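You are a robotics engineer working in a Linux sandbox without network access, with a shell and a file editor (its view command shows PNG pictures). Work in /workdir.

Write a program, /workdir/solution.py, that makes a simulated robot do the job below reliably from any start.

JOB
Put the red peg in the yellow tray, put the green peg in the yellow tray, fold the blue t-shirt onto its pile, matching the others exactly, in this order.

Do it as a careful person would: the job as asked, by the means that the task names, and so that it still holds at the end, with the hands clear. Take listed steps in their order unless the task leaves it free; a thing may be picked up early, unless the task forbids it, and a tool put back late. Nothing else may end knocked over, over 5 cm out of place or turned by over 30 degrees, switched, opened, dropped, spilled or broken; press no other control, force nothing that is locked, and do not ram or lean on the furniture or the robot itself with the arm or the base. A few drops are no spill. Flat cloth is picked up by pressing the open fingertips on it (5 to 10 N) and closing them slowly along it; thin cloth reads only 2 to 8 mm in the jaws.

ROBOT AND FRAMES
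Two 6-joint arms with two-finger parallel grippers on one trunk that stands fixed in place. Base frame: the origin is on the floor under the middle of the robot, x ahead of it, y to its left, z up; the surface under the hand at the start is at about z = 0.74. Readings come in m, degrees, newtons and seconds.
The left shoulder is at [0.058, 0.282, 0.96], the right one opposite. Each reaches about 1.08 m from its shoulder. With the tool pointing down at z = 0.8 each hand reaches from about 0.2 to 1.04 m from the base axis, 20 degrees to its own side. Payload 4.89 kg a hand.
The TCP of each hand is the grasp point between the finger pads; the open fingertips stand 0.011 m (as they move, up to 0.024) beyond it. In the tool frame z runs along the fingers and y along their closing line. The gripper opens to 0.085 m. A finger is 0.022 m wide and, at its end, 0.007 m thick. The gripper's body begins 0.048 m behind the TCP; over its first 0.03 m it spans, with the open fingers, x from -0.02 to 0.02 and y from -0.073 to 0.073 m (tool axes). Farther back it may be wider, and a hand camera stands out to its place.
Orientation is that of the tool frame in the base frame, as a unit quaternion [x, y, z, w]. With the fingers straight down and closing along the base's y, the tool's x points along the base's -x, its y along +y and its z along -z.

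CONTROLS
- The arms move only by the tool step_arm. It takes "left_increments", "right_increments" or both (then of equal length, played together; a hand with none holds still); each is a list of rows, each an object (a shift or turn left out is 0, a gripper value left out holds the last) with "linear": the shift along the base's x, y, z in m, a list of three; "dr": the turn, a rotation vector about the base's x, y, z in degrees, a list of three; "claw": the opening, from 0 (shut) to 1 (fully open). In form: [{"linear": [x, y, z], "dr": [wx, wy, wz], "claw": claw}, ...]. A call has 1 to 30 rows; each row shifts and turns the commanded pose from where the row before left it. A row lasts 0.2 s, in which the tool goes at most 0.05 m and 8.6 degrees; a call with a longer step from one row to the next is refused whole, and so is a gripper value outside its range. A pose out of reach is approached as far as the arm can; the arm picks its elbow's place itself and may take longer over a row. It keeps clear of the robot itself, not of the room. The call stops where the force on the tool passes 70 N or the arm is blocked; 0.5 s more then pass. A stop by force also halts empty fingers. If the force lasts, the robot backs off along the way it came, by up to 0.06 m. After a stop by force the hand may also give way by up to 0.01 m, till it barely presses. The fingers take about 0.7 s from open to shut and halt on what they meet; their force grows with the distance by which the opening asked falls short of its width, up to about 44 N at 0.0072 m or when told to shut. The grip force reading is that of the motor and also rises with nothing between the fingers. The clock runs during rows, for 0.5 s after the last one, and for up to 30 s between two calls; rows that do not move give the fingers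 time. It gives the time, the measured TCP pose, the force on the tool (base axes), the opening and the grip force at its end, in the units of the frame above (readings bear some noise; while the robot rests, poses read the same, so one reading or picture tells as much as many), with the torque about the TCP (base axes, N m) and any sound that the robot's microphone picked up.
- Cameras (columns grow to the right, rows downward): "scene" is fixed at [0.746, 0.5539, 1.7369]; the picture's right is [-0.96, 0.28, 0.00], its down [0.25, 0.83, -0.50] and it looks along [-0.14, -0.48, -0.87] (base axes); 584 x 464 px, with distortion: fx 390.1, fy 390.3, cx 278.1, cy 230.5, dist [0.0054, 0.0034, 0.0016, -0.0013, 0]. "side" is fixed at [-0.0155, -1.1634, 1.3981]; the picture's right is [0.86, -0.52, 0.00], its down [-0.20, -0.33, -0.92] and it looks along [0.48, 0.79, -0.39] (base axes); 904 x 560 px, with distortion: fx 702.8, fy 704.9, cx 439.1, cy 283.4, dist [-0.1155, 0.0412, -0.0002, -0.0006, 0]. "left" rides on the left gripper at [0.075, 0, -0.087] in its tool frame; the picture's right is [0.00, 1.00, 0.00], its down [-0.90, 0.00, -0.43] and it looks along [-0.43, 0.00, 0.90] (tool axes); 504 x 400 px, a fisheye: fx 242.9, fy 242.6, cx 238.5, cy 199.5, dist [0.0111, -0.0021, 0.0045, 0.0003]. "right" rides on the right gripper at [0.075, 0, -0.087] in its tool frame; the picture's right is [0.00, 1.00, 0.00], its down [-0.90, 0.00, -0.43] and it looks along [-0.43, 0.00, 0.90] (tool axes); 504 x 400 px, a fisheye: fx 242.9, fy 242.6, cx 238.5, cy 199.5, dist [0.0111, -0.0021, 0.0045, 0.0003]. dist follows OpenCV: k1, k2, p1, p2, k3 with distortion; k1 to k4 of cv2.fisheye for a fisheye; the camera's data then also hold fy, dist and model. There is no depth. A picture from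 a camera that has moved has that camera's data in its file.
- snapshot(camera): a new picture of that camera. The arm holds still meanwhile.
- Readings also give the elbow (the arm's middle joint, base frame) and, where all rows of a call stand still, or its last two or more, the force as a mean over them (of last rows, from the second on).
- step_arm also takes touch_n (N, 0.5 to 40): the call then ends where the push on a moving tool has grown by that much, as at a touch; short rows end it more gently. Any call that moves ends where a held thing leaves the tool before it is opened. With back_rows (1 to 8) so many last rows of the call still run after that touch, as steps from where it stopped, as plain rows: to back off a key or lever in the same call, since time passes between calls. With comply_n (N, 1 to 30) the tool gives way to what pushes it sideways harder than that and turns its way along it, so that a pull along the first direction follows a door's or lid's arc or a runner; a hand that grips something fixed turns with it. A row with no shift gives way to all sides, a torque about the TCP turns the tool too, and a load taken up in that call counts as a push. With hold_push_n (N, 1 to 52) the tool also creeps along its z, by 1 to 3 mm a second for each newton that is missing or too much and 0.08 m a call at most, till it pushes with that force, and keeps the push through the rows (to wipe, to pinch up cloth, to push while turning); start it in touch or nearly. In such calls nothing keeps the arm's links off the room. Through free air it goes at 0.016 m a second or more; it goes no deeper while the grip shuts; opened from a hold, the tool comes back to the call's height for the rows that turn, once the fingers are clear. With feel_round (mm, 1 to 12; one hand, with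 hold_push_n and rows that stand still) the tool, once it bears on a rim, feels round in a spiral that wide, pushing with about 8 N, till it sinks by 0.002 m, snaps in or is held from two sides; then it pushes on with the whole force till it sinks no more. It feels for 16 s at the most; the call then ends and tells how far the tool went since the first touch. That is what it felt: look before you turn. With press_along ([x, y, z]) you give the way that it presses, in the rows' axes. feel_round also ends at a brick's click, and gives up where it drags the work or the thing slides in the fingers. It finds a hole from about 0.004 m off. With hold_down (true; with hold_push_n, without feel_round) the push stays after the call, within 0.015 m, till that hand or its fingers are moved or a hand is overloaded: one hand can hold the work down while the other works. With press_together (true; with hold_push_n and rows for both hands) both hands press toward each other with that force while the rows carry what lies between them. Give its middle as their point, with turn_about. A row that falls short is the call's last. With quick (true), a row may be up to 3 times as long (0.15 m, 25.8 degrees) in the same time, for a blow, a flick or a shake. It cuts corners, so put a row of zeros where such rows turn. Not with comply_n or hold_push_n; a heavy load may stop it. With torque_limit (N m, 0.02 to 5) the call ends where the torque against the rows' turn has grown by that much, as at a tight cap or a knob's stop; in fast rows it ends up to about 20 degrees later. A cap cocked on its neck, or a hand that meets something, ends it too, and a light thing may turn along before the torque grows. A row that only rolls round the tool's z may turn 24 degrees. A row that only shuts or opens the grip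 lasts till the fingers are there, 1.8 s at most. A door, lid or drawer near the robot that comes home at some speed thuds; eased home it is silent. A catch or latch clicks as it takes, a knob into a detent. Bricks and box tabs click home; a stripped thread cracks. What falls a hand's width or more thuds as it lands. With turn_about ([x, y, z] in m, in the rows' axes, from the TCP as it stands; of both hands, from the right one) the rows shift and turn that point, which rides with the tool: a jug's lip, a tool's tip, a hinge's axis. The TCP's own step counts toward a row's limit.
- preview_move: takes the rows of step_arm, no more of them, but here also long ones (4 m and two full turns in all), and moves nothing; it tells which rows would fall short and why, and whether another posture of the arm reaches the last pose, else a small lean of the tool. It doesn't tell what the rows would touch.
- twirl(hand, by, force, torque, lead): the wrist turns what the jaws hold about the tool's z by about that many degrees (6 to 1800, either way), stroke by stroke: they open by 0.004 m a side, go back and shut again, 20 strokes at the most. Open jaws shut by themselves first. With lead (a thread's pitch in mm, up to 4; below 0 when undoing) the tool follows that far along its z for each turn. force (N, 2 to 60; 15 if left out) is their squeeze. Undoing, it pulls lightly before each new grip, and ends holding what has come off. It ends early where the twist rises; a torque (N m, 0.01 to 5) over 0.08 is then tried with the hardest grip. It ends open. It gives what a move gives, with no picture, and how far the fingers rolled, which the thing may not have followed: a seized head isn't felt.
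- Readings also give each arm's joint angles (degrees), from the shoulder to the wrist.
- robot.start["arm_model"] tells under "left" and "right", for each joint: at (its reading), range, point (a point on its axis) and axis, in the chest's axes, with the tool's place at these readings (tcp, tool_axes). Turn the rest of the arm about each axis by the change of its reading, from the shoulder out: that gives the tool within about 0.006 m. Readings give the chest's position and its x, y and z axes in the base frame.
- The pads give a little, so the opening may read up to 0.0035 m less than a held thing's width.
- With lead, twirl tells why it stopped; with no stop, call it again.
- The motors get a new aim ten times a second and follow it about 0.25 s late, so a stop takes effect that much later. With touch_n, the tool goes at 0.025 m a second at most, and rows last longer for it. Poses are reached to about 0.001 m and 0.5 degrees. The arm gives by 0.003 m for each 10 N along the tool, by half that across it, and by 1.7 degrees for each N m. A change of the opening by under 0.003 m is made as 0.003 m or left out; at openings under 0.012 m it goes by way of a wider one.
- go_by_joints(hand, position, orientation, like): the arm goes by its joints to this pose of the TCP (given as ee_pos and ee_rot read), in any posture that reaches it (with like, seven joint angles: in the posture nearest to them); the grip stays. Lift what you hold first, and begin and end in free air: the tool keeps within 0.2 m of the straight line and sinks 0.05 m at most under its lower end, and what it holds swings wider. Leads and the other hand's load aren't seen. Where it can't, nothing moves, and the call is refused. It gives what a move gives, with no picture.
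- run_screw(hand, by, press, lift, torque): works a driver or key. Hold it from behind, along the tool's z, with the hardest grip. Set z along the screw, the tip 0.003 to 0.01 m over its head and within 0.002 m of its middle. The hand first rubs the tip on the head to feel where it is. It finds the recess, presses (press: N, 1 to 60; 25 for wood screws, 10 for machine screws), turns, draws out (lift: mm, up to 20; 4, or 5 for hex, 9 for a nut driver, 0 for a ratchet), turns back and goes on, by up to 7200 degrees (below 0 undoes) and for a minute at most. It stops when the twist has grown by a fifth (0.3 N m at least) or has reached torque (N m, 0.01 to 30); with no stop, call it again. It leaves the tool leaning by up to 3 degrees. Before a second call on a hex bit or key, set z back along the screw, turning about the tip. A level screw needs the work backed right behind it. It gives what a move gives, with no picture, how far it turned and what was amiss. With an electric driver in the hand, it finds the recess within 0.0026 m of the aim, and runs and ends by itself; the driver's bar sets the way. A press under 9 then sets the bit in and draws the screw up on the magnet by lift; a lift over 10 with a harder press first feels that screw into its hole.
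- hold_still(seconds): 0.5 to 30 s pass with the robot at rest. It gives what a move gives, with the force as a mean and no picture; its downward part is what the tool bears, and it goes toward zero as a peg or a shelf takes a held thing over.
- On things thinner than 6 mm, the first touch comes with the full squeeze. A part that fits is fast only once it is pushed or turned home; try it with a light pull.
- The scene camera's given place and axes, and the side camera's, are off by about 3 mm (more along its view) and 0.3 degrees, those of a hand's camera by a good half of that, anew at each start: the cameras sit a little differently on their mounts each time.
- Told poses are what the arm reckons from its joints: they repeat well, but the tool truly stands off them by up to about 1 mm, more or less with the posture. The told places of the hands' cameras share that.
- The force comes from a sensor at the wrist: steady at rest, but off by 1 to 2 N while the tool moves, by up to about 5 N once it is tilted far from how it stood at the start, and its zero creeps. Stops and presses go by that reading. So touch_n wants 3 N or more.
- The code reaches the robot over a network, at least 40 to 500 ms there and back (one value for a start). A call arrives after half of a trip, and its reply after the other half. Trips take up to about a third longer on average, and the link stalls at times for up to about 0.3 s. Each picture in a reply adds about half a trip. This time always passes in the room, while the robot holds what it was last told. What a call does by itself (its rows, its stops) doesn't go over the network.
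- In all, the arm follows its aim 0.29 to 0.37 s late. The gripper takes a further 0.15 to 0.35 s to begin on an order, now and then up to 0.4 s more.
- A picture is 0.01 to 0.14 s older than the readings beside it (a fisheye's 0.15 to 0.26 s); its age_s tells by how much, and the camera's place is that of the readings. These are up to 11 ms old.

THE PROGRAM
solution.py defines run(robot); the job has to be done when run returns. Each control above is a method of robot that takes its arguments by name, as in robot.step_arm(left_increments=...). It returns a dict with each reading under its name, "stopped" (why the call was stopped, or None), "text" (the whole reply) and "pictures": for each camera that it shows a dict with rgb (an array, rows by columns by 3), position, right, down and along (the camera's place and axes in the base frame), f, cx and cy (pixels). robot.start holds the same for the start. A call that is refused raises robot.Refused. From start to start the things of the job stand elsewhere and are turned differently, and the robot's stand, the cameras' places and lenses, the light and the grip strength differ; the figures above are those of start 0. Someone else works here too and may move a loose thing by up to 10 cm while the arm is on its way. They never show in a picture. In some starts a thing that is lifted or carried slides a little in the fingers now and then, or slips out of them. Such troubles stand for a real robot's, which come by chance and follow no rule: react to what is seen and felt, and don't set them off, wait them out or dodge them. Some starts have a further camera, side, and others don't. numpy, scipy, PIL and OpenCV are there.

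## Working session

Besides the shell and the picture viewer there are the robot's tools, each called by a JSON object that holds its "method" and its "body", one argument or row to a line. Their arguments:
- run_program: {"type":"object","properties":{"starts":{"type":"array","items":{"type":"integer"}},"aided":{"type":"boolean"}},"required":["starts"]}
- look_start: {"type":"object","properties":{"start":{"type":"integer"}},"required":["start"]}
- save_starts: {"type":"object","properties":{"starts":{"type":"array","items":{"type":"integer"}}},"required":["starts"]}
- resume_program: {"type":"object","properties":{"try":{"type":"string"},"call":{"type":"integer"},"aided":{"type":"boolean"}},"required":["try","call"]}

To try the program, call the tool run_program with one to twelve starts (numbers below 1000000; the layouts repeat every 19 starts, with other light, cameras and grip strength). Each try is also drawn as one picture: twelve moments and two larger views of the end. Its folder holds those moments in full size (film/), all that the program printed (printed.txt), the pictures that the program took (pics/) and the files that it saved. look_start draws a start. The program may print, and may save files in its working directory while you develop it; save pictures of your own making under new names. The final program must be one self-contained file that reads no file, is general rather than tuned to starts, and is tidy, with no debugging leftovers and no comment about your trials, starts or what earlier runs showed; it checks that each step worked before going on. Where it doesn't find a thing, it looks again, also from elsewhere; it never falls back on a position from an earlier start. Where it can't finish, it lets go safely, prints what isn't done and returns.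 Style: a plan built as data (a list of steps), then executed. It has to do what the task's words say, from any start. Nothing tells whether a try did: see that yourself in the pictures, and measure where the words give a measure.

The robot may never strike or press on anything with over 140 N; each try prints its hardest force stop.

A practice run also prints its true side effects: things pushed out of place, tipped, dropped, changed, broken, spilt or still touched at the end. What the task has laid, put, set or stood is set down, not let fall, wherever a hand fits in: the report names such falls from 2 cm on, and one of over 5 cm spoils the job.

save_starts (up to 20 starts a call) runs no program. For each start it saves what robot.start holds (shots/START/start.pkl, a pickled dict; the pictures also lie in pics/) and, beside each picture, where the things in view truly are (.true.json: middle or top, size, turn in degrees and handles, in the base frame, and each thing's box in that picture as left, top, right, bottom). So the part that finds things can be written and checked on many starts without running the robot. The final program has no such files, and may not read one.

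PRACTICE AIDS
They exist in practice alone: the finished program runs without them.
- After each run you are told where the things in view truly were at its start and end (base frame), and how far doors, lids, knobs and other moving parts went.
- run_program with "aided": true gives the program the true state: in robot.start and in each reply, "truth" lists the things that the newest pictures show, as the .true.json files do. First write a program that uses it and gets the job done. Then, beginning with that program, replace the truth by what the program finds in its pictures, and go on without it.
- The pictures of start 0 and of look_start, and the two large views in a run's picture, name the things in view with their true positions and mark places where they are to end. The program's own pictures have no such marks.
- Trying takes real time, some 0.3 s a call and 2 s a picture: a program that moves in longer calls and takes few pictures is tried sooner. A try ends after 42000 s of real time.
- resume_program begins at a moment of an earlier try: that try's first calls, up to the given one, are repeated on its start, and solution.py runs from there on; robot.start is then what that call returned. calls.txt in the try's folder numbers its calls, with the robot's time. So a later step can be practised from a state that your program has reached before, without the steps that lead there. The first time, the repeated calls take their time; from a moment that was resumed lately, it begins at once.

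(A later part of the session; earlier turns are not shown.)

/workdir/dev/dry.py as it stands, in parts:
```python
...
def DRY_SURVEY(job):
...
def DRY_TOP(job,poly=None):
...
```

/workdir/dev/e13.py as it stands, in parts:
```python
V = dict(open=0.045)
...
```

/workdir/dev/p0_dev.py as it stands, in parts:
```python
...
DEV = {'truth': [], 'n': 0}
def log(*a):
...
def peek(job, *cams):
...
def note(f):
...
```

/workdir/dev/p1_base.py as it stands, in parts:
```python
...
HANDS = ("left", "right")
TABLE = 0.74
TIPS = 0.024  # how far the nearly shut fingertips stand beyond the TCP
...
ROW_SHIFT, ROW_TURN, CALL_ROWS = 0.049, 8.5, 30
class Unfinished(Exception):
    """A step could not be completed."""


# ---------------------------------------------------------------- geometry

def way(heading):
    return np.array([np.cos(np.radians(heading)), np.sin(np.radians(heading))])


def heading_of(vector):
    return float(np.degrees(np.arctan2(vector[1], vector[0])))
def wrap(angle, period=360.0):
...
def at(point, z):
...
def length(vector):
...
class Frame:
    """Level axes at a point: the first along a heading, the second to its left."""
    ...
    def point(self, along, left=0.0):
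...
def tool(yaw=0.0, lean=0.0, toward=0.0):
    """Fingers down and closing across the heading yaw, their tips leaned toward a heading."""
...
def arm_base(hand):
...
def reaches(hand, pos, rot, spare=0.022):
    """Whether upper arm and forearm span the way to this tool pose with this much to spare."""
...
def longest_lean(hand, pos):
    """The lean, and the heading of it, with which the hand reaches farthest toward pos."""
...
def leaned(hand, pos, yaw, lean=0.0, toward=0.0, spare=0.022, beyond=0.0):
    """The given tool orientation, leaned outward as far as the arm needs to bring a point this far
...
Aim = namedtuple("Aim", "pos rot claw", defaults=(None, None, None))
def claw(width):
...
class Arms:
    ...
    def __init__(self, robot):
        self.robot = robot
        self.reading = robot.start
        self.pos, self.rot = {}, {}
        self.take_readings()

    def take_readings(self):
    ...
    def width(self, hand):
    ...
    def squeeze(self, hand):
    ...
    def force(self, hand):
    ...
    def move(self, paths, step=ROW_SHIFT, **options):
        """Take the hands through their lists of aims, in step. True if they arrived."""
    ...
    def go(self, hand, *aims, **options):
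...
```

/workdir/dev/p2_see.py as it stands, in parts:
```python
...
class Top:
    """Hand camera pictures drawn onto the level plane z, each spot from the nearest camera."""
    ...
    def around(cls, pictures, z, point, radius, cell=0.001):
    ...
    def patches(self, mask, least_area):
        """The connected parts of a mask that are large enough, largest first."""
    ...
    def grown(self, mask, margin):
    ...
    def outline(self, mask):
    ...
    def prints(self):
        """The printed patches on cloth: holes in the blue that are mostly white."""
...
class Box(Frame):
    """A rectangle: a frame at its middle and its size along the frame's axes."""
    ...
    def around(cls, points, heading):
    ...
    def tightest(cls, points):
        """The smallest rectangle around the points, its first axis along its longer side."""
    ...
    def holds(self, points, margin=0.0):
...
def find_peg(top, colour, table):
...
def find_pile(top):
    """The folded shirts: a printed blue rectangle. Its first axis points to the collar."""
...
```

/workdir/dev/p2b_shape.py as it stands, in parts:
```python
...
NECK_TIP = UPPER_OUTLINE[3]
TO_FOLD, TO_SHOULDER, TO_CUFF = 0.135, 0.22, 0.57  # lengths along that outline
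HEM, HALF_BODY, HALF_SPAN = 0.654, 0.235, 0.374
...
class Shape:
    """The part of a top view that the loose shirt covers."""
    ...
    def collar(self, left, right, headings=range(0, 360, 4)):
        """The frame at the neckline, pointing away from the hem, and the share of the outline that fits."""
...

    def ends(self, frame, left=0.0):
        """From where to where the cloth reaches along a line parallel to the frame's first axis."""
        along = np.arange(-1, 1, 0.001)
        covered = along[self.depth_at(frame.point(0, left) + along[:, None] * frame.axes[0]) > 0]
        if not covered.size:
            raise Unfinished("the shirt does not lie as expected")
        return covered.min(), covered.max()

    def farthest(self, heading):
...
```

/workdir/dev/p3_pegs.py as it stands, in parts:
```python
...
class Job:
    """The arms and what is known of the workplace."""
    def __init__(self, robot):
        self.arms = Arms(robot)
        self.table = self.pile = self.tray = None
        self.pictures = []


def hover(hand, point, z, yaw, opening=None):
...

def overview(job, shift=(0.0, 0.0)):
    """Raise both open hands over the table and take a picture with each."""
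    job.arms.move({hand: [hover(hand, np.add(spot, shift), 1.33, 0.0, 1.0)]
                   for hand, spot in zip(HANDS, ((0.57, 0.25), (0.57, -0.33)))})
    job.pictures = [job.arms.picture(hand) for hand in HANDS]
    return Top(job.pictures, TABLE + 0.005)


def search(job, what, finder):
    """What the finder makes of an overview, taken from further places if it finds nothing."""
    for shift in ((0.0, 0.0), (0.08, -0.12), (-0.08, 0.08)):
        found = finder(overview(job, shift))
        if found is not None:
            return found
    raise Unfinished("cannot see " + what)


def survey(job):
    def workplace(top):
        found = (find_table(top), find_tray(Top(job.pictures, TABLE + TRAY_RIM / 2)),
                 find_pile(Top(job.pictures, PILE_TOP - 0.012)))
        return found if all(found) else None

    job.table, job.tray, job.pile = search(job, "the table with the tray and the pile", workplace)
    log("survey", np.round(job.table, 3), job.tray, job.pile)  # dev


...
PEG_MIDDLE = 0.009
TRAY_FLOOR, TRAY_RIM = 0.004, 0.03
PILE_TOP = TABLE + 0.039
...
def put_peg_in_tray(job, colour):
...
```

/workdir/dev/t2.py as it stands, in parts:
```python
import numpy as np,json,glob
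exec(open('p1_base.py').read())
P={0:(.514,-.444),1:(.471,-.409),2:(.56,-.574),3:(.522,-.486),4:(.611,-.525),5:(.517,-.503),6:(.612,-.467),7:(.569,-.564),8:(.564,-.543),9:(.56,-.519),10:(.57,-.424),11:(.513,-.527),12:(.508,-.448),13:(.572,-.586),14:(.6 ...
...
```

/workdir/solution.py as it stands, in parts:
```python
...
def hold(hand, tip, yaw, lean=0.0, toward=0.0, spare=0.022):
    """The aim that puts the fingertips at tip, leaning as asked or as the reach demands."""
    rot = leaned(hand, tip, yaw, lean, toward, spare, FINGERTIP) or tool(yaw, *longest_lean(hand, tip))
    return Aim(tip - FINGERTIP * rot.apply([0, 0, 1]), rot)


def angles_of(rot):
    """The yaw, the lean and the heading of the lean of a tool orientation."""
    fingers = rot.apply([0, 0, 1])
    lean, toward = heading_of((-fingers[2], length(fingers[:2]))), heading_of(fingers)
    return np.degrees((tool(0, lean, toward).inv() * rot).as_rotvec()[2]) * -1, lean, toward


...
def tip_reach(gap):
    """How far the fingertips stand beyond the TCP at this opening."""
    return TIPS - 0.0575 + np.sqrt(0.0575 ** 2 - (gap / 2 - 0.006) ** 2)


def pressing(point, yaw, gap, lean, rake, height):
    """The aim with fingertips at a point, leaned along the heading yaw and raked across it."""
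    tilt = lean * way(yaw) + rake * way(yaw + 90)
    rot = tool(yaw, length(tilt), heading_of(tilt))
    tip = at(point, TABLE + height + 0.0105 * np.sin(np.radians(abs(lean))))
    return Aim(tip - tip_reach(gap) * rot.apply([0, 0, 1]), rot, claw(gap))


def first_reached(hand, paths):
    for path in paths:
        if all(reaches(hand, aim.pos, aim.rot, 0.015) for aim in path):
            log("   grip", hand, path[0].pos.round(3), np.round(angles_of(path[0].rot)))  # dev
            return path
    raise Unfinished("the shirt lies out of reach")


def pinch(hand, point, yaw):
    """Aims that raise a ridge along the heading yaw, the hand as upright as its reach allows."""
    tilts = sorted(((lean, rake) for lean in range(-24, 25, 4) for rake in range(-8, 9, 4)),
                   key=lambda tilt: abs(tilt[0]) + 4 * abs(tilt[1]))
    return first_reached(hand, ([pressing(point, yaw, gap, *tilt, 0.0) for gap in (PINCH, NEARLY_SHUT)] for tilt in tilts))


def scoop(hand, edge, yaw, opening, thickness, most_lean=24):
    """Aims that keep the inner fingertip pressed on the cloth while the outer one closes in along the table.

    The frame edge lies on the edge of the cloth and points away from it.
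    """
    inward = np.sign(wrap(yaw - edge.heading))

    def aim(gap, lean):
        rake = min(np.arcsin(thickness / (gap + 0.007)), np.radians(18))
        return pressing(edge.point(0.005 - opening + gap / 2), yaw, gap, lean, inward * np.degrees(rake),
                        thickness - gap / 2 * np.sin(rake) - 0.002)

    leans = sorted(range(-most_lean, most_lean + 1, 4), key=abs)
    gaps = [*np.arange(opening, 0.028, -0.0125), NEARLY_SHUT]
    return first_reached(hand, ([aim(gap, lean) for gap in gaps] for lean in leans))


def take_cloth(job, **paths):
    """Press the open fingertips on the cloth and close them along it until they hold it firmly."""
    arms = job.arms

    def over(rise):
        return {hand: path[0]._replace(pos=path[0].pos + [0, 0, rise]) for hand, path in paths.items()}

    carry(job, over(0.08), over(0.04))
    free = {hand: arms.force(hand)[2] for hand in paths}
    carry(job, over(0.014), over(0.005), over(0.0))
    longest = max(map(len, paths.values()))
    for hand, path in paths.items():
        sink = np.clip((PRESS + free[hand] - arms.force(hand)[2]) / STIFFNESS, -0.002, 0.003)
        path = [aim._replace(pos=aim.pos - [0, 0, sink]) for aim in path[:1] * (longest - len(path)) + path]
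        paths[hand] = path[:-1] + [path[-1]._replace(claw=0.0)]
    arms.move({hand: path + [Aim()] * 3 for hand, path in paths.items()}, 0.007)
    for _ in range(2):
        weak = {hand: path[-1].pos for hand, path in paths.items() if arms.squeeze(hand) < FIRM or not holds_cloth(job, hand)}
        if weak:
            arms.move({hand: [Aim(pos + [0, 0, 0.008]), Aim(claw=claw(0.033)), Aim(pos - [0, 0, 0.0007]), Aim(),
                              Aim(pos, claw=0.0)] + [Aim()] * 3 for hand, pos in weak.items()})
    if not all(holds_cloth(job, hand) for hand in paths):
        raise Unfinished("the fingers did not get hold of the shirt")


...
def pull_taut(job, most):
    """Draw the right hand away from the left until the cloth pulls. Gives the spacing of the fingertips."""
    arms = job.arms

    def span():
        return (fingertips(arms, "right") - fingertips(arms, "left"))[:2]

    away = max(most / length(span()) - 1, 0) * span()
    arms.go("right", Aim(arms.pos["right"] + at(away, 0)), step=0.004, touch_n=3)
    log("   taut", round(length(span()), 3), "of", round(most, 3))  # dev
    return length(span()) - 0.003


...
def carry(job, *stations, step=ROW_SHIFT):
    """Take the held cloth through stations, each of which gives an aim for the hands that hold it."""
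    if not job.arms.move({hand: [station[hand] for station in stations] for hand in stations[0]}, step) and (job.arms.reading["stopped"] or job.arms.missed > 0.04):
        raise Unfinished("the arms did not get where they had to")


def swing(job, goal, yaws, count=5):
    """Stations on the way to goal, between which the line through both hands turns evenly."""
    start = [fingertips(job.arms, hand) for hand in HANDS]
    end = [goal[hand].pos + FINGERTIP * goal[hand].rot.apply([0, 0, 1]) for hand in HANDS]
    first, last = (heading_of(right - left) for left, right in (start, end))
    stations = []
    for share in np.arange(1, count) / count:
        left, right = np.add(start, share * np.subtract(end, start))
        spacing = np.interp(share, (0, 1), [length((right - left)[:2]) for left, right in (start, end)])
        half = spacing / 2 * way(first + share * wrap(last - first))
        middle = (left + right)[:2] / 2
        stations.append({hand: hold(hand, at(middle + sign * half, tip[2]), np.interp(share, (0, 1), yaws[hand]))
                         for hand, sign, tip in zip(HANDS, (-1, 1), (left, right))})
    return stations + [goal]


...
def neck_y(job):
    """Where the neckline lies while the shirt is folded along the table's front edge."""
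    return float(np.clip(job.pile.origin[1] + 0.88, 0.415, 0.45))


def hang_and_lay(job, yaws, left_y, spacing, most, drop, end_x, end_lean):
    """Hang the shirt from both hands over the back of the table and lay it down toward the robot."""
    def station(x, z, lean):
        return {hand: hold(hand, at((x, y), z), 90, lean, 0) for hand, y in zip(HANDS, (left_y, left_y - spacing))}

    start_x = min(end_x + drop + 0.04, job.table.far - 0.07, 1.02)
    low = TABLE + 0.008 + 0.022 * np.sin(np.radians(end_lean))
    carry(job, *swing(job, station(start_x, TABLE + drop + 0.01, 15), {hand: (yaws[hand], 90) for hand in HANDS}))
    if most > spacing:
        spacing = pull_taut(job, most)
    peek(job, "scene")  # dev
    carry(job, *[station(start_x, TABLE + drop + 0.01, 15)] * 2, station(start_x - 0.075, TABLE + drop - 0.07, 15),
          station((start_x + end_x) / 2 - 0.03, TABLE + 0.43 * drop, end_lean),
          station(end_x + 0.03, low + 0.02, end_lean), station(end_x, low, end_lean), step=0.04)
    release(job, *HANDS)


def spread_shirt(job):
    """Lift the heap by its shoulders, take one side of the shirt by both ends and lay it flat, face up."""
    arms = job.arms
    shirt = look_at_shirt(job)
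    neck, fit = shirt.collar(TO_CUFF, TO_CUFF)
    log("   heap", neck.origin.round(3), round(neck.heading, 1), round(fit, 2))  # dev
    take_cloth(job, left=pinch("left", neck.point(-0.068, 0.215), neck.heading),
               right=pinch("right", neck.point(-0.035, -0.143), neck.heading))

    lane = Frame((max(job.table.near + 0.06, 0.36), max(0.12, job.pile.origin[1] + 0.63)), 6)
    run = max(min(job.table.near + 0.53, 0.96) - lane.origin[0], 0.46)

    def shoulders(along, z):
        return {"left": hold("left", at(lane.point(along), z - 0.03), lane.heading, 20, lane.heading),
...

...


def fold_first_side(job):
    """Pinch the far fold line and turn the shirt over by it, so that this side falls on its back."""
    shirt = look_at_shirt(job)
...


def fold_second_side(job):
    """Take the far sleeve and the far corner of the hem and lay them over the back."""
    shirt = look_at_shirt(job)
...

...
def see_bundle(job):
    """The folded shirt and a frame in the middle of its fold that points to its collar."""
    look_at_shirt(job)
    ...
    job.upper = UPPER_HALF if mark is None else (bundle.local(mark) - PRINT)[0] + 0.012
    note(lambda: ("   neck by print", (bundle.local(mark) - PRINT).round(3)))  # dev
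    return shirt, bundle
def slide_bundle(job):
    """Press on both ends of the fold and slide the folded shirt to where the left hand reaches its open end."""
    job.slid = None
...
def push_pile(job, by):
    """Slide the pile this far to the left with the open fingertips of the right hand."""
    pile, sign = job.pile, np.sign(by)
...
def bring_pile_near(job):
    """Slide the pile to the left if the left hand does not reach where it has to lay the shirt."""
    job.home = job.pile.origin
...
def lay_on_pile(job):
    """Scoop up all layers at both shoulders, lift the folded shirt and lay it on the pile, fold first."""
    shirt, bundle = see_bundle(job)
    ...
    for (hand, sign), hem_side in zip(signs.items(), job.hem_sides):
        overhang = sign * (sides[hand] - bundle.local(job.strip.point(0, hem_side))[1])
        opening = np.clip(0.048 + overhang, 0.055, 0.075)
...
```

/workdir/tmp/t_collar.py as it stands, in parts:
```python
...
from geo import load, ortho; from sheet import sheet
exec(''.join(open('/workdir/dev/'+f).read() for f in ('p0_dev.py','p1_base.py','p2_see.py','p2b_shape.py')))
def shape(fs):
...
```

```bash
cd /workdir/dev; cp p4_shirt.py p4_shirt_020.txt; cp p3_pegs.py p3_pegs_020.txt; python3 - <<'EOF'
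s=open('p3_pegs.py').read()
s=s.replace('''        self.table = self.pile = self.tray = None
        self.pictures = []
''','''        self.pictures = []  # the latest overview
        self.table = self.tray = self.pile = self.pile_home = None
        self.shirt = self.frame = self.grips = None  # what the latest check found
        self.hem = self.hem_corners = self.halves = None  # of the shirt once it is folded in half
''')
s=s.replace('''def overview(job, shift=(0.0, 0.0)):''','''def overview(job, shift):''')
s=s.replace('''def search(job, what, finder):
    """What the finder makes of an overview, taken from further places if it finds nothing."""
    for shift in ((0.0, 0.0), (0.08, -0.12), (-0.08, 0.08)):
        found = finder(overview(job, shift))''','''def search(job, what, finder, first=(0.0, 0.0)):
    """What the finder makes of an overview, taken from further places if it finds nothing."""
    for shift in (first, (0.08, -0.12), (-0.08, 0.08)):
        found = finder(overview(job, shift))''')
s=s.replace('''    log("survey", np.round''','''    job.pile_home = job.pile.origin
    log("survey", np.round''')
s=s.replace('''    return Top(job.pictures, TABLE + 0.005)
''','''    if "DRY" in globals() and job.table: return DRY_TOP(job)  # dev
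    return Top(job.pictures, TABLE + 0.005)
''')
open('p3_pegs.py','w').write(s)
s=open('p1_base.py').read()
s=s.replace('''    """A step could not be completed."""

''','''    """A step could not be completed."""


def expect(condition, flaw):
    if not condition or INJECT(flaw):  # dev
        raise Unfinished(flaw)  # dev
    if not condition:
        raise Unfinished(flaw)

''')
s=s.replace('''        self.pos, self.rot = {}, {}
''','''        self.pos, self.rot, self.missed = {}, {}, 0.0
''')
open('p1_base.py','w').write(s)
s=open('p0_dev.py').read()
s+='''V = dict(flip='plain', step5=0.045, wider5=0.02)
def INJECT(flaw):
    if flaw in V.get('inject', []): V['inject'].remove(flaw); log('   INJECTED', flaw); return True
'''
open('p0_dev.py','w').write(s)
EOF
cat > p4_shirt.py <<'EOF'
# ---------------------------------------------------------------- handling cloth

FINGERTIP = 0.0225  # how far the half open fingertips stand beyond the TCP
PRESS, STIFFNESS = 6.0, 3300.0  # the force of the fingertips on the cloth, and how the arm gives
FIRM = 10.0  # the least squeeze in which cloth does not slide
PINCH = 0.045  # the opening from which a ridge of cloth is raised
NEARLY_SHUT = 0.009
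INSET = 0.01 + PINCH / 2  # how far from an edge both fingertips stand on the cloth


def hold(hand, tip, yaw, lean=0.0, toward=0.0, spare=0.022):
    """The aim that puts the fingertips at tip, leaning as asked or as the reach demands."""
    rot = leaned(hand, tip, yaw, lean, toward, spare, FINGERTIP) or tool(yaw, *longest_lean(hand, tip))
    return Aim(tip - FINGERTIP * rot.apply([0, 0, 1]), rot)


def angles_of(rot):
    """The yaw, the lean and the heading of the lean of a tool orientation."""
    fingers = rot.apply([0, 0, 1])
    lean, toward = heading_of((-fingers[2], length(fingers[:2]))), heading_of(fingers)
    return -(tool(0, lean, toward).inv() * rot).as_rotvec(degrees=True)[2], lean, toward


def fingertips(arms, hand):
    return arms.pos[hand] + FINGERTIP * arms.rot[hand].apply([0, 0, 1])


def tip_reach(gap):
    """How far the fingertips stand beyond the TCP at this opening."""
    return TIPS - 0.0575 + np.sqrt(0.0575 ** 2 - (gap / 2 - 0.006) ** 2)


def pressing(point, yaw, gap, lean, rake, height):
    """The aim with fingertips at a point, leaned along the heading yaw and raked across it."""
    tilt = lean * way(yaw) + rake * way(yaw + 90)
    rot = tool(yaw, length(tilt), heading_of(tilt))
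    tip = at(point, TABLE + height + 0.0105 * np.sin(np.radians(abs(lean))))
    return Aim(tip - tip_reach(gap) * rot.apply([0, 0, 1]), rot, claw(gap))


def first_reached(hand, paths):
    for path in paths:
        if all(reaches(hand, aim.pos, aim.rot, 0.015) for aim in path):
            log("   grip", hand, path[0].pos.round(3), np.round(angles_of(path[0].rot)))  # dev
            return path
    raise Unfinished("the shirt lies out of reach")


def pinch(hand, point, yaw):
    """Aims that raise a ridge along the heading yaw, the hand as upright as its reach allows."""
    tilts = sorted(((lean, rake) for lean in range(-24, 25, 4) for rake in range(-8, 9, 4)),
                   key=lambda tilt: abs(tilt[0]) + 4 * abs(tilt[1]))
    return first_reached(hand, ([pressing(point, yaw, gap, *tilt, 0.0) for gap in (PINCH, NEARLY_SHUT)]
                                for tilt in tilts))


def scoop(hand, edge, yaw, opening, thickness):
    """Aims that keep the inner fingertip pressed on the cloth while the outer one closes in along the table.

    The frame edge lies where the outer fingertip starts and points away from the cloth.
    """
    inward = np.sign(wrap(yaw - edge.heading))

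    def aim(gap, lean):
        rake = min(np.arcsin(thickness / (gap + 0.007)), np.radians(18))
        return pressing(edge.point(gap / 2 - opening), yaw, gap, lean, inward * np.degrees(rake),
                        thickness - gap / 2 * np.sin(rake) - 0.002)

    def path(lean):
        aims = [aim(gap, lean) for gap in np.linspace(opening, 0.015, 4)]
        return aims + [aims[-1]._replace(claw=claw(NEARLY_SHUT))]

    return first_reached(hand, map(path, sorted(range(-24, 25, 4), key=abs)))


def squeezing(pos, pause):
    """Aims that halt the fingers at an opening before they shut: cloth met in full swing is held only softly."""
    eased = pos + [0, 0, 0.0012]
    return [Aim(eased, claw=claw(pause)), Aim(pos), Aim(eased), Aim(pos, claw=0.0), Aim(eased), Aim(pos)]


def take_cloth(job, **paths):
    """Press the open fingertips on the cloth and close them along it until they hold it firmly."""
    arms = job.arms

    def over(rise):
        return {hand: path[0]._replace(pos=path[0].pos + [0, 0, rise]) for hand, path in paths.items()}

    carry(job, over(0.08), over(0.04))
    free = {hand: arms.force(hand)[2] for hand in paths}
    carry(job, over(0.014), over(0.005), over(0.0))
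    for hand, path in paths.items():
        sink = np.clip((PRESS + free[hand] - arms.force(hand)[2]) / STIFFNESS, -0.002, 0.003)
        paths[hand] = [aim._replace(pos=aim.pos - [0, 0, sink]) for aim in path]
    arms.move({hand: path + squeezing(path[-1].pos, NEARLY_SHUT) for hand, path in paths.items()}, 0.007)
    for slack in (0.0015, 0.004, 0.0015):
        weak = [hand for hand in paths if arms.squeeze(hand) < FIRM]
        if weak:
            arms.move({hand: squeezing(paths[hand][-1].pos, arms.width(hand) + slack) for hand in weak})
    expect(all(0.0015 < arms.width(hand) < 0.025 for hand in paths), "the fingers did not get hold of the shirt")


def pull_taut(job, most):
    """Draw the right hand away from the left until the cloth pulls. Gives the spacing of the fingertips."""
    arms = job.arms

    def span():
        return (fingertips(arms, "right") - fingertips(arms, "left"))[:2]

    away = max(most / length(span()) - 1, 0) * span()
    arms.go("right", Aim(arms.pos["right"] + at(away, 0)), step=0.004, touch_n=3)
    log("   taut", round(length(span()), 3), "of", round(most, 3))  # dev
    return length(span()) - 0.003


def release(job, *hands, opening=0.04):
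    arms = job.arms
    paths = {}
    for hand in hands:
        back = arms.pos[hand] - 0.035 * arms.rot[hand].apply([0, 0, 1])
        inward = 0.02 * way(heading_of(arm_base(hand) - back)) * (length((arm_base(hand) - back)[:2]) > 0.7)
        paths[hand] = [Aim(claw=claw(opening)), Aim(back), Aim(back + at(inward, 0.035))]
    arms.move(paths)


def carry(job, *stations, step=ROW_SHIFT):
    """Take the held cloth through stations, each of which gives an aim for the hands that hold it."""
    arms = job.arms
    arms.move({hand: [station[hand] for station in stations] for hand in stations[0]}, step, **({"quick": True} if step > 0.05 else {}))
    expect(not arms.reading["stopped"] and arms.missed < 0.04, "the arms did not get where they had to")


def swing(job, goal, yaws, count=5):
    """Stations on the way to goal, between which the line through both hands turns evenly."""
    start = [fingertips(job.arms, hand) for hand in HANDS]
    end = [goal[hand].pos + FINGERTIP * goal[hand].rot.apply([0, 0, 1]) for hand in HANDS]
    first, last = (heading_of(right - left) for left, right in (start, end))
    stations = []
    for share in np.arange(1, count) / count:
        left, right = np.add(start, share * np.subtract(end, start))
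        spacing = np.interp(share, (0, 1), [length((right - left)[:2]) for left, right in (start, end)])
        half = spacing / 2 * way(first + share * wrap(last - first))
        middle = (left + right)[:2] / 2
        stations.append({hand: hold(hand, at(middle + sign * half, tip[2]), np.interp(share, (0, 1), yaws))
                         for hand, sign, tip in zip(HANDS, (-1, 1), (left, right))})
    return stations + [goal]


def loose_shirt(job, top):
    x, y = top.xy[..., 0], top.xy[..., 1]
    on_table = (x > job.table.near - 0.06) & (x < job.table.far) & (y < job.table.left)
    parts = top.patches(top.cloth & on_table & ~job.pile.holds(top.xy, 0.015), 0.02)
    return Shape(top, parts[0]) if parts else None


def look_at_shirt(job):
    job.shirt = search(job, "the shirt", lambda top: loose_shirt(job, top), first=(0.03, 0.05))
    peek(job, "side")  # dev
    return job.shirt


# ---------------------------------------------------------------- spreading the shirt

ALONG = range(60, 121, 4)  # headings of a shirt that lies along the front edge with its collar to the left


def neck_y(job):
    """Where the neckline lies while the shirt is folded along the table's front edge."""
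    return float(np.clip(job.pile.origin[1] + 0.88, 0.415, 0.45))


def hang_and_lay(job, yaw, left_y, spacing, drop, end_x, end_lean=0.0, slack=0.0):
    """Hang the shirt from both hands over the back of the table and lay it down toward the robot."""
    def station(x, z, lean):
        return {hand: hold(hand, at((x, y), z), 90, lean, 0) for hand, y in zip(HANDS, (left_y, left_y - spacing))}

    start_x = min(end_x + drop + 0.04, job.table.far - 0.07, 1.02)
    low = TABLE + 0.008 + 0.022 * np.sin(np.radians(end_lean))
    carry(job, *swing(job, station(start_x, TABLE + drop + 0.01, 15), (yaw, 90)))
    if slack:
        spacing = pull_taut(job, spacing + slack)
    peek(job, "scene")  # dev
    carry(job, *[station(start_x, TABLE + drop + 0.01, 15)] * 2, station(start_x - 0.075, TABLE + drop - 0.07, 15),
          station((start_x + end_x) / 2 - 0.03, TABLE + 0.43 * drop, end_lean),
          station(end_x + 0.03, low + 0.02, end_lean), station(end_x, low, end_lean), step=0.04)
    release(job, *HANDS)


def lay_flat(job, yaw, spacing):
    """Hang the shirt by one side, held at the shoulder and at the hem, and lay it along the front edge."""
    hang_and_lay(job, yaw, neck_y(job) - 0.075, spacing, 0.56, max(job.table.near, 0.37), slack=0.06)


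def open_heap(job):
    """Lift the heap by its shoulders, then take one side of the shirt by both ends and lay it flat."""
    arms = job.arms
    neck, fit = job.shirt.collar(TO_CUFF, TO_CUFF)
    log("   heap", neck.origin.round(3), round(neck.heading, 1), round(fit, 2))  # dev
    expect(fit > 0.35, "cannot make out the shoulders of the shirt")
    take_cloth(job, left=pinch("left", neck.point(-0.068, 0.215), neck.heading),
               right=pinch("right", neck.point(-0.035, -0.143), neck.heading))

    lane = Frame((max(job.table.near + 0.06, 0.36), max(0.12, job.pile.origin[1] + 0.63)), 6)
    run = max(min(job.table.near + 0.53, 0.96) - lane.origin[0], 0.46)

    def shoulders(along, z):
        tips = at(lane.point(along), z - 0.03), at(lane.point(along + 0.01, PINCH - 0.35), z)
        return {hand: hold(hand, tip, lane.heading, 20, lane.heading) for hand, tip in zip(HANDS, tips)}

    raised = {hand: Aim(arms.pos[hand] + at(-0.08 * way(neck.heading), 0.2)) for hand in HANDS}
    carry(job, raised, *[shoulders(0.0, 1.4)] * 3, shoulders(0.08, 1.395), shoulders(run, 1.0))
    release(job, "right")
    arms.go("right", Aim(at(lane.point(0.12, -0.16), 1.08), tool(), 1.0))
    top = Top([arms.picture("right")], TABLE + 0.003)
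    if "DRY" in globals(): top = DRY_TOP(job, [lane.point(0.02, 0.02), lane.point(0.02, -0.45), lane.point(0.4, -0.45), lane.point(0.4, 0.02)])  # dev
    peek(job, "side")  # dev
    lower_part = loose_shirt(job, top)
    expect(lower_part, "cannot see the hem")
    corner = Frame(lower_part.farthest(lane.heading + 140), lane.heading)
    take_cloth(job, right=pinch("right", corner.point(0.025, -INSET), lane.heading))
    lay_flat(job, lane.heading, 0.54)


def turn_over(job):
    """Pinch the far edge at both ends and lay the shirt on its other face, so that its folds fall open."""
    shirt = job.shirt
    side = shirt.side(Frame(shirt.farthest(90), 90), -0.6, -0.34, -1)
    hem, shoulder = shirt.ends(side, INSET)
    log("   turn over", side.origin.round(3), round(side.heading, 1), hem, shoulder)  # dev
    take_cloth(job, left=pinch("left", side.point(shoulder - 0.03, INSET), side.heading),
               right=pinch("right", side.point(hem + 0.025, INSET), side.heading))
    lay_flat(job, side.heading, shoulder - hem - 0.075)


def unfold(job):
    """Pinch the shoulders of the folded shirt and turn its upper half back."""
    shirt, bundle = see_bundle(job)
    sides = dict(zip(HANDS, (0.105, -0.105)))
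    upper = max(shirt.ends(bundle, side)[1] for side in sides.values()) - 0.02
    take_cloth(job, **{hand: pinch(hand, bundle.point(min(shirt.ends(bundle, side)[1] - 0.02, upper), side), bundle.heading + 180)
                       for hand, side in sides.items()})

    def station(along, height):
        return {hand: hold(hand, at(bundle.point(along * upper, side), TABLE + 0.02 + height * upper), bundle.heading + 180, 30 * (0.8 - along) / 1.9, bundle.heading + 180)
                for hand, side in sides.items()}

    carry(job, station(0.8, 0.4), station(0.2, 0.9), station(-0.3, 0.85), station(-0.85, 0.3), station(-1.1, 0.0))
    release(job, *HANDS)


def spread_shirt(job):
    """Open the shirt out in the way that suits how it lies."""
    shirt = look_at_shirt(job)
    box = Box.tightest(shirt.outline)
    log("   spread", box, round(shirt.area, 3), np.ptp(shirt.outline[:, 1]).round(3))  # dev
    if np.ptp(shirt.outline[:, 1]) > 0.58:
        turn_over(job)
    elif job.hem and shirt.area > 0.75 * box.size.prod():
        unfold(job)
    else:
        open_heap(job)


# ---------------------------------------------------------------- folding

HALF_WIDTH = 0.14  # of the folded shirt
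ROLL = 0.004  # how much more cloth a rounded fold takes than shows from above
RIDGE = 0.012  # how far outside the line on which it is pinched a fold has to be
NEAR_END, FAR_END = -0.177, 0.183  # from the middle of the pile to where the fold and the tips of the collar belong
UPPER_HALF = FAR_END - NEAR_END
HALF_FOLD = 0.025  # how much cloth the half fold takes up in its bend
PRINT = np.array([-0.216, 0.005])  # from the neckline


def print_on(top, mask):
    marks = [top.xy[printed].mean(axis=0) for printed in top.prints() if mask[printed].mean() > 0.9]
    if "DRY" in globals(): return DRY_PRINT()  # dev
    return marks[0] if marks else None


def check_flat(job):
    """The shirt has to lie open and face up. Finds both ends of the far fold line."""
    shirt = look_at_shirt(job)
    neck, fit = shirt.collar(TO_FOLD, TO_SHOULDER, ALONG)
    side = shirt.side(neck, -0.6, -0.32, -1)
    flap = HALF_BODY - HALF_WIDTH - RIDGE
    hem = shirt.ends(side, flap)[0]
    job.grips = neck.point(-0.038, -HALF_WIDTH - RIDGE), side.point(hem + 0.025, flap)
    log("   flat", neck.origin.round(3), round(neck.heading, 1), round(fit, 2), "side", round(side.heading, 1), neck.local(side.point(hem)).round(3), round(shirt.area, 3), print_on(shirt.top, shirt.mask))  # dev
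    expect(print_on(shirt.top, shirt.mask) is not None, "the shirt lies face down")
    expect(fit > 0.7 and length(neck.local(side.point(hem)) + (HEM, HALF_BODY)) < 0.065, "the shirt does not lie flat")


def fold_first_side(job):
    """Pinch the far fold line and turn the shirt over by it, so that this side falls on its back."""
    at_collar, at_hem = job.grips
    yaw = heading_of(at_collar - at_hem)
    take_cloth(job, left=pinch("left", at_collar, yaw), right=pinch("right", at_hem, yaw))
    hang_and_lay(job, yaw, neck_y(job) - 0.038, length(at_collar - at_hem) + 0.033,
                 HALF_WIDTH + HALF_SPAN + 0.02 - PINCH / 2, max(job.table.near + 0.005, 0.405) + PINCH / 2, 12)


def check_first_fold(job):
    """The fold has to run straight beside the collar. Finds the second fold line, its sleeve and its corner."""
    shirt = look_at_shirt(job)
    neck, fit = shirt.collar(TO_FOLD, TO_SHOULDER, ALONG)
    first = shirt.side(neck, -0.6, -0.08, 1)
    fold = Frame(first.point(0, -2 * HALF_WIDTH), first.heading)
    local = fold.local(shirt.points)
    sleeve = local[local[:, 1] < local[:, 1].min() + 0.04 + PINCH / 2].mean(axis=0)
    side = shirt.side(fold, -0.6, -0.32, -1)
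    corner = fold.local(side.point(shirt.ends(side, 0.035)[0] + 0.025, 0.002 + PINCH / 2))
    job.frame, job.grips = fold, (sleeve, corner)
    log("   one side", neck.origin.round(3), round(neck.heading, 1), round(fit, 2), "fold", round(first.heading, 1), first.local(neck.origin).round(3), "sleeve", sleeve.round(3), "corner", corner.round(3), round(shirt.area, 3))  # dev
    expect(fit > 0.75 and abs(first.local(neck.origin)[1] + HALF_WIDTH) < 0.018, "the first fold is out of place")
    expect(length(sleeve - (-0.163, -0.179)) < 0.05 and length(corner - (-0.63, -0.072)) < 0.05,
           "the second side does not lie open")


def fold_second_side(job):
    """Take the far sleeve and the far corner of the hem and lay them over the back."""
    fold, grips = job.frame, dict(zip(HANDS, job.grips))
    take_cloth(job, **{hand: pinch(hand, fold.point(*grip), fold.heading) for hand, grip in grips.items()})

    def station(share, height):
        aims = {}
        for hand, (along, left) in grips.items():
            flap = -left - PINCH / 2
            tip = at(fold.point(along, left + share * (flap - 2 * ROLL - left)), TABLE + 0.02 + height * flap)
            aims[hand] = hold(hand, tip, fold.heading, share * 15, fold.heading - 90)
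        return aims

    carry(job, station(0.2, 0.38), station(0.42, 0.8), station(0.6, 0.8), station(0.86, 0.27), station(1.0, 0.0),
          step=0.04)
    release(job, *HANDS)


def check_second_fold(job):
    """The shirt has to be an even strip with the collar in its middle. Finds its middle line."""
    shirt = look_at_shirt(job)
    neck, fit = shirt.collar(TO_FOLD, TO_FOLD, ALONG)
    job.frame = strip = shirt.middle_line(neck, -0.6, -0.08)
    edges = np.abs([shirt.across(strip, along) for along in np.linspace(-0.6, -0.05, 12)])
    log("   strip", neck.origin.round(3), round(neck.heading, 1), round(fit, 2), round(strip.heading, 1), strip.local(neck.origin).round(3), "edges", edges.T.round(3).tolist())  # dev
    expect(fit > 0.75 and abs(strip.local(neck.origin)[1]) < 0.023 and np.abs(edges - 0.135).max() < 0.022,
           "the second fold is out of place")


def fold_in_half(job):
    """Scoop up both shoulder corners and turn them over onto the hem."""
    shirt, strip = job.shirt, job.frame
    slant, opening = 30, 0.05
    hem = np.mean([shirt.ends(strip, left)[0] for left in (-0.11, 0.0, 0.11)])
    crease = NECK_TIP[0] - UPPER_HALF - HALF_FOLD / 2
    signs = dict(zip(HANDS, (-1, 1)))
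    paths, starts = {}, []
    for (hand, sign), side in zip(signs.items(), shirt.across(strip, -0.045)):
        corner = Frame(strip.point(shirt.ends(strip, sign * 0.12)[1] - 0.006, side - sign * 0.002),
                       strip.heading + sign * slant)
        paths[hand] = scoop(hand, Frame(corner.point(0.008), corner.heading), corner.heading - 90, opening, 0.004)
        starts.append(strip.local(corner.point(0.01 - opening)))
    log("      starts", np.round(starts, 3).tolist(), "hem", round(hem, 3), "crease", round(crease, 3))  # dev
    job.hem = Frame(strip.point(hem), strip.heading)
    job.hem_corners = [strip.point(hem, side) for side in shirt.across(strip, hem + 0.03)]
    take_cloth(job, **paths)
    middle, spread = np.mean(starts, axis=0), starts[1] - starts[0]
    flap = middle[0] - crease

    def station(past, height, turn, ahead=0.0, wider=0.0):
        """The hands this far past the crease, their wrists following the cloth that has turned by so much."""
        aims = {}
        for hand, sign in signs.items():
            tip = strip.point(crease - past + sign * spread[0] / 2 * way(turn)[0],
                              middle[1] + sign * (spread[1] + wider) / 2)
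            yaw = strip.heading - 90 + sign * heading_of(way(slant) * (1, way(turn)[0]))
            lean = np.degrees(np.arcsin(way(slant)[1] * way(turn)[1]))
            roll = Rotation.from_euler("x", -ahead * (hand == "right"), degrees=True)
            rot = tool(yaw, lean, yaw + 90 - sign * 90) * roll
            aims[hand] = hold(hand, at(tip, TABLE + 0.02 + height), *angles_of(rot))
        return aims

    end, wider = flap + 0.005, V["wider5"]
    carry(job, station(0.03 - flap, 0.045, 35, 35), station(0.125 - flap, 0.14, 80, 55),
          station(-0.05, flap - 0.04, 92, 40, V.get("top5", 0.004)), station(0.04, flap - 0.04, 100, 20, V.get("top5", 0.008)),
          station(end - 0.2, 0.25, 110, 10, 0.01), station(end - 0.095, 0.15, 135, 0, 0.75 * wider),
          station(end - 0.012, 0.05, 165, 0, wider), station(end, 0.0, 180, 0, wider), step=V["step5"])
    peek(job, "scene")  # dev
    release(job, *HANDS)


def see_bundle(job):
    """The folded shirt and a frame in the middle of its fold that points to its collar."""
    look_at_shirt(job)
    shirt = loose_shirt(job, Top(job.pictures, TABLE + 0.014))
    if "DRY" in globals(): shirt = job.shirt  # dev
    middle = shirt.middle_line(job.hem, 0.04, 0.24)
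    fold = np.mean([shirt.ends(middle, left)[1] for left in (-0.09, 0, 0.09)])
    return shirt, Frame(middle.point(fold), middle.heading - 180)


def check_half_fold(job):
    """The folded shirt has to be square and of the pile's size, with its print in the middle."""
    shirt, bundle = see_bundle(job)
    note(lambda: ("   bundle", bundle.origin.round(3), round(bundle.heading, 1), "hem", bundle.local(job.hem.origin).round(3), "lengths", [round(float(shirt.ends(bundle, s)[1]), 3) for s in (0.12, 0.071, 0, -0.071, -0.12)], "widths", [np.round(shirt.across(bundle, u), 3).tolist() for u in (0.03, 0.1, 0.15, 0.2, 0.25)]))  # dev
    mark = print_on(Top(job.pictures, TABLE + 0.025), shirt.top.grown(shirt.mask, 0.02))
    expect(mark is not None, "the front of the shirt does not show")
    neck = bundle.local(mark) - PRINT
    log("   neck by print", neck.round(3))  # dev
    job.frame, job.halves = bundle, (bundle.local(job.hem.origin)[0], neck[0] + 0.012)
    job.hem_sides = [bundle.local(corner)[1] for corner in job.hem_corners]
    widest = np.abs([shirt.across(bundle, along) for along in np.linspace(0.03, 0.26, 12)]).max()
    expect(widest < 0.163 and abs(neck[1]) < 0.02 and abs(job.halves[1] - UPPER_HALF) < 0.03,
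           "the half fold is not square")


# ---------------------------------------------------------------- onto the pile

def slide_bundle(job):
    """Press on both ends of the fold and slide the folded shirt to where the left hand reaches its open end."""
    bundle = job.frame
    for by in np.arange(0, 0.2, 0.02):
        if reaches("left", at(job.hem.point(0.02 + by, -HALF_WIDTH), TABLE + 0.03), tool(0, 8, bundle.heading)):
            break
    log("   slide", by)  # dev
    if not by:
        return

    def station(back, height):
        return {hand: hold(hand, at(bundle.point(0.05 - back, sign * 0.115), TABLE + height), bundle.heading + 90,
                           8, bundle.heading - sign * 90)._replace(claw=claw(0.04))
                for hand, sign in zip(HANDS, (1, -1))}

    carry(job, station(0, 0.1), station(0, 0.05))
    carry(job, station(0, 0.0215), station(0, 0.0125), station(0, 0.0085))
    carry(job, station(by + 0.02, 0.0085), station(by + 0.02, 0.07), step=0.025)
    shift = (by + 0.015) * way(job.hem.heading)
    job.hem = Frame(job.hem.origin + shift, job.hem.heading)
    job.hem_corners = job.hem_corners + shift


def push_pile(job, by):
    """Slide the pile this far to the left with the open fingertips of the right hand."""
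    pile, sign = job.pile, np.sign(by)
    rot = tool(pile.heading - sign * 90, 35, pile.heading + sign * 90)
    side = pile.point(0, -sign * (pile.size[1] / 2 + 0.009))

    def aim(ahead, height, opening=None):
        return Aim(at(side + [0, ahead], TABLE + 0.0105 + height) - 0.011 * rot.apply([0, 0, 1]), rot, opening)

    job.arms.go("right", aim(-sign * 0.04, 0.16, 1.0), aim(-sign * 0.03, 0.02))
    job.arms.go("right", aim(-sign * 0.025, 0), aim(by, 0), aim(by - sign * 0.03, 0.003), step=0.02)
    job.arms.go("right", aim(by - sign * 0.06, 0.14))
    job.pile = Box(pile.origin + [0, by], pile.heading, pile.size)


def bring_pile_near(job):
    """Slide the pile to the left if the left hand does not reach where it has to lay the shirt."""
    for by in np.arange(0, 0.3, 0.02):
        shoulder = at(job.pile.point(0.105, 0.095) + [0, by], PILE_TOP + 0.02)
        rot = leaned("left", shoulder, 0, spare=0.01, beyond=FINGERTIP)
        if rot and angles_of(rot)[1] < 55:
            break
    log("   push", by)  # dev
    if by:
        push_pile(job, by + 0.015)


def put_pile_back(job):
    by = (job.pile_home - job.pile.origin)[1]
    if abs(by) > 0.012:
        push_pile(job, by)


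def see_pile(job):
    """Find the pile again by its outline or, where the shirt touches it, by its print."""
    pile = job.pile
    top = Top.around(job.pictures, PILE_TOP - 0.012, pile.origin, 0.26, 0.002)
    found = find_pile(top)
    if not found or found.size[1] > pile.size[1] + 0.02:
        top = Top.around(job.pictures, PILE_TOP - 0.003, pile.origin, 0.26, 0.002)
        mark = print_on(top, pile.holds(top.xy, 0.06))
        expect(mark is not None, "cannot see the pile")
        found = Box(mark - (PRINT + (0.158, -0.004)) @ pile.axes, pile.heading, pile.size)
        log("   by print", found)  # dev
        if length(found.origin - pile.origin) < 0.012: found = pile
    log("   pile", job.pile, "->", found)  # dev
    job.pile = found
    return found


def lay_on_pile(job):
    """Scoop up all layers at both shoulders, lift the folded shirt and lay it on the pile, fold first."""
    shirt, bundle = see_bundle(job)
    pile = job.pile if "DRY" in globals() else see_pile(job)
    lower, upper = job.halves
    drop = min(lower - 0.018, 0.268)
    signs = dict(zip(HANDS, (1, -1)))
    paths, grips = {}, []
    for (hand, sign), side, hem_side in zip(signs.items(), shirt.across(bundle, drop)[::-1], job.hem_sides):
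        opening = np.clip(0.048 + sign * (side - hem_side), 0.055, 0.075)
        edge = Frame(bundle.point(drop, side + sign * 0.005), bundle.heading + sign * 90)
        paths[hand] = scoop(hand, edge, bundle.heading, opening, 0.008)
        grips.append(side - sign * (opening - 0.013))
        log("     ", hand, "overhang", round(sign * (side - hem_side), 3), "opening", round(opening, 3))  # dev
    take_cloth(job, **paths)
    middle, spacing = np.mean(grips), grips[0] - grips[1]

    def station(frame, floor, along, height, forward=0.0, inward=15.0):
        aims = {}
        for hand, sign in signs.items():
            tilt = np.array([forward, -sign * inward]) @ frame.axes
            tip = at(frame.point(along, middle + sign * spacing / 2), floor + height)
            aims[hand] = hold(hand, tip, frame.heading, length(tilt), heading_of(tilt), 0.01)
        return aims

    carry(job, station(bundle, TABLE, drop - 0.015, 0.06), station(bundle, TABLE, drop - 0.09, 0.19),
          station(bundle, TABLE, 0.09, drop + 0.11, 0, 5))
    peek(job, "side")  # dev
    spacing += 0.01
    near = (NEAR_END + FAR_END - np.clip(upper, 0.34, 0.385)) / 2
    end = near + drop
    carry(job, *swing(job, station(pile, PILE_TOP, near - 0.01, drop + 0.05, 0, 5), (bundle.heading, pile.heading)))
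    peek(job)  # dev
    carry(job, station(pile, PILE_TOP, near + 0.005, drop - 0.015, 0, 5), station(pile, PILE_TOP, end - 0.12, 0.145, 21),
          station(pile, PILE_TOP, end - 0.025, 0.06, 35), station(pile, PILE_TOP, end, 0.024, 35, 20), step=0.035)
    peek(job)  # dev
    release(job, *HANDS, opening=0.05)


def check_result(job):
    """The shirt has to lie square on its pile, the pile in its place and both pegs in the tray."""
    pile = job.pile
    job.arms.move({"left": [Aim(at((0.55, 0.2), 1.15), tool(), 1.0)],
                   "right": [hover("right", pile.point(0.05), 1.14, pile.heading, 1.0)]})
    picture = job.arms.picture("right")
    peek(job)  # dev
    if "DRY" in globals(): return  # dev
    top = Top.around([picture], PILE_TOP + 0.012, pile.origin, 0.36, 0.0015)
    parts, mark = top.patches(top.cloth, 0.02), print_on(top, top.cloth)
    expect(parts and mark is not None, "the shirt does not lie face up on its pile")
    stack = Box.around(top.xy[parts[0]], pile.heading)
    note(lambda: ("   on pile", pile, *(f(pile.local(top.xy[parts[0]]), axis=0).round(3) for f in (np.min, np.max)), "neck", (pile.local(mark) - PRINT).round(3), stack, "fill", round(parts[0].sum() * top.cell ** 2 / stack.size.prod(), 3)))  # dev
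    expect((stack.size < pile.size + 0.04).all() and length(stack.local(mark) - PRINT - (0.165, 0)) < 0.025,
           "the shirt does not match its pile")
    expect(length(stack.origin - job.pile_home) < 0.04, "the pile is not back in its place")
    top = Top.around([picture], TABLE + TRAY_FLOOR + PEG_MIDDLE, job.tray.origin, 0.15)
    for colour in ("red", "green"):
        peg = find_peg(top, colour, job.table)
        expect(peg and job.tray.holds(peg.origin), f"the {colour} peg is not in the tray")


EOF
cat > p5_plan.py <<'EOF'
# ---------------------------------------------------------------- the plan

Step = namedtuple("Step", "name action fallback", defaults=(None,))  # fallback: where to go on after a failure

PLAN = [
    Step("survey the table", survey),
    Step("put the red peg in the tray", lambda job: put_peg_in_tray(job, "red")),
    Step("put the green peg in the tray", lambda job: put_peg_in_tray(job, "green")),
    Step("spread the shirt", spread_shirt, "spread the shirt"),
    Step("check that it lies flat", check_flat, "spread the shirt"),
    Step("fold the first side", fold_first_side, "check that it lies flat"),
    Step("check the first fold", check_first_fold, "spread the shirt"),
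    Step("fold the second side", fold_second_side, "check the first fold"),
    Step("check the second fold", check_second_fold, "spread the shirt"),
    Step("fold the shirt in half", fold_in_half, "check the second fold"),
    Step("check the half fold", check_half_fold, "spread the shirt"),
    Step("slide the shirt within reach", slide_bundle, "check the half fold"),
    Step("slide the pile within reach", bring_pile_near, "check the half fold"),
    Step("lay the shirt on the pile", lay_on_pile, "check the half fold"),
    Step("slide the pile back", put_pile_back),
    Step("check the result", check_result),
]
MOST_SETBACKS = 8


def let_go_safely(job):
    """Lay down whatever the hands hold, drawing it toward the front edge, then open and raise them."""
    arms = job.arms
    arms.take_readings()
    holding = [hand for hand in HANDS if arms.width(hand) < 0.03]
    if not holding:
        return
    paths = {}
    for hand in holding:
        x, y, z = fingertips(arms, hand)
        descent = max(z - PILE_TOP - 0.02, 0)
        x = max(x - 0.8 * descent, min(x, job.table.near + 0.1))
        paths[hand] = [hold(hand, at((x, y), z - descent), *angles_of(arms.rot[hand]))]
    arms.move(paths, 0.04)
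    release(job, *holding)


def run(robot):
    job = Job(robot)
    names = [step.name for step in PLAN]
    index = setbacks = 0
    index = BEGIN(job)  # dev
    while index < len(PLAN):
        step = PLAN[index]
        try:
            DEV["stage"] = {"<lambda>": "pegs"}.get(step.action.__name__, step.action.__name__); log("STAGE", DEV["stage"])  # dev
            if V.get("stop") == DEV["stage"] and not V.get("inject"): return  # dev
            step.action(job)
            index += 1
        except (Unfinished, robot.Refused) as trouble:
            print(f"Could not {step.name}: {trouble}.")
            log("   SETBACK", step.name, trouble)  # dev
            let_go_safely(job)
            setbacks += 1
            if step.fallback is None or setbacks > MOST_SETBACKS:
                print("Not done: " + "; ".join(names[index:]) + ".")
                return
            index = names.index(step.fallback)
    print("Both pegs are in the tray and the shirt is folded on its pile.")
EOF
python3 - <<'EOF'
s=open('p2b_shape.py').read()
s=s.replace('''    def ends(self, frame, left=0.0):''','''    def middle_line(self, frame, start, end):
        sides = [self.side(frame, start, end, sign) for sign in (-1, 1)]
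        return Frame(np.mean([side.origin for side in sides], axis=0), np.mean([side.heading for side in sides]))

    def ends(self, frame, left=0.0):''')
s=s.replace('''        if not covered.size:
            raise Unfinished("the shirt does not lie as expected")
        return covered.min(), covered.max()
''','''        expect(covered.size, "the shirt does not lie as expected")
        return covered.min(), covered.max()

    def across(self, frame, along):
        """The right and the left edge of the cloth at a place along the frame's first axis."""
        return self.ends(Frame(frame.point(along), frame.heading + 90))
''')
open('p2b_shape.py','w').write(s)
s=open('p3_pegs.py').read()
s=s.replace("self.hem = self.hem_corners = self.halves = None","self.hem = self.hem_corners = self.hem_sides = self.halves = None")
open('p3_pegs.py','w').write(s)
EOF
cat > build.sh <<'EOF'
cd /workdir/dev; cat p0_dev.py p1_base.py p2_see.py p2b_shape.py p3_pegs.py p4_shirt.py p5_plan.py "$@" > ../solution.py
EOF
cat >> p0_dev.py <<'EOF'
STARTS = {0.5833: 0, 0.5542: 1, 0.6604: 2, 0.6826: 3, 0.614: 4, 0.5296: 5, 0.5288: 6, 0.4187: 7, 0.6126: 8, 0.6709: 9, 0.5623: 10, 0.5207: 11, 0.6293: 12, 0.6236: 13, 0.6528: 14, 0.6049: 15, 0.6354: 16, 0.6657: 17, 0.5907: 18}
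VARIANTS = {}
def BEGIN(job):
    import copy
    V.clear(); V.update(V0); V.update(copy.deepcopy(VARIANTS.get(STARTS.get(job.arms.robot.start['left_ee_pos'][0]), {}))); log('V', V)
    if 'DRY' in globals(): DRY_SURVEY(job); return 3
    return 0
V0 = dict(V)
EOF
python3 - <<'EOF'
# the old crease formula, for comparison
NT=.021;UH=.36;HF=.025
for hem in (-.64,-.654,-.67): print((NT+hem)/2-(UH-(NT-hem-HF)/2), NT-UH-HF/2)
EOF
```

```text
-0.3515 -0.3515
-0.3515 -0.3515
-0.3515 -0.3515
```

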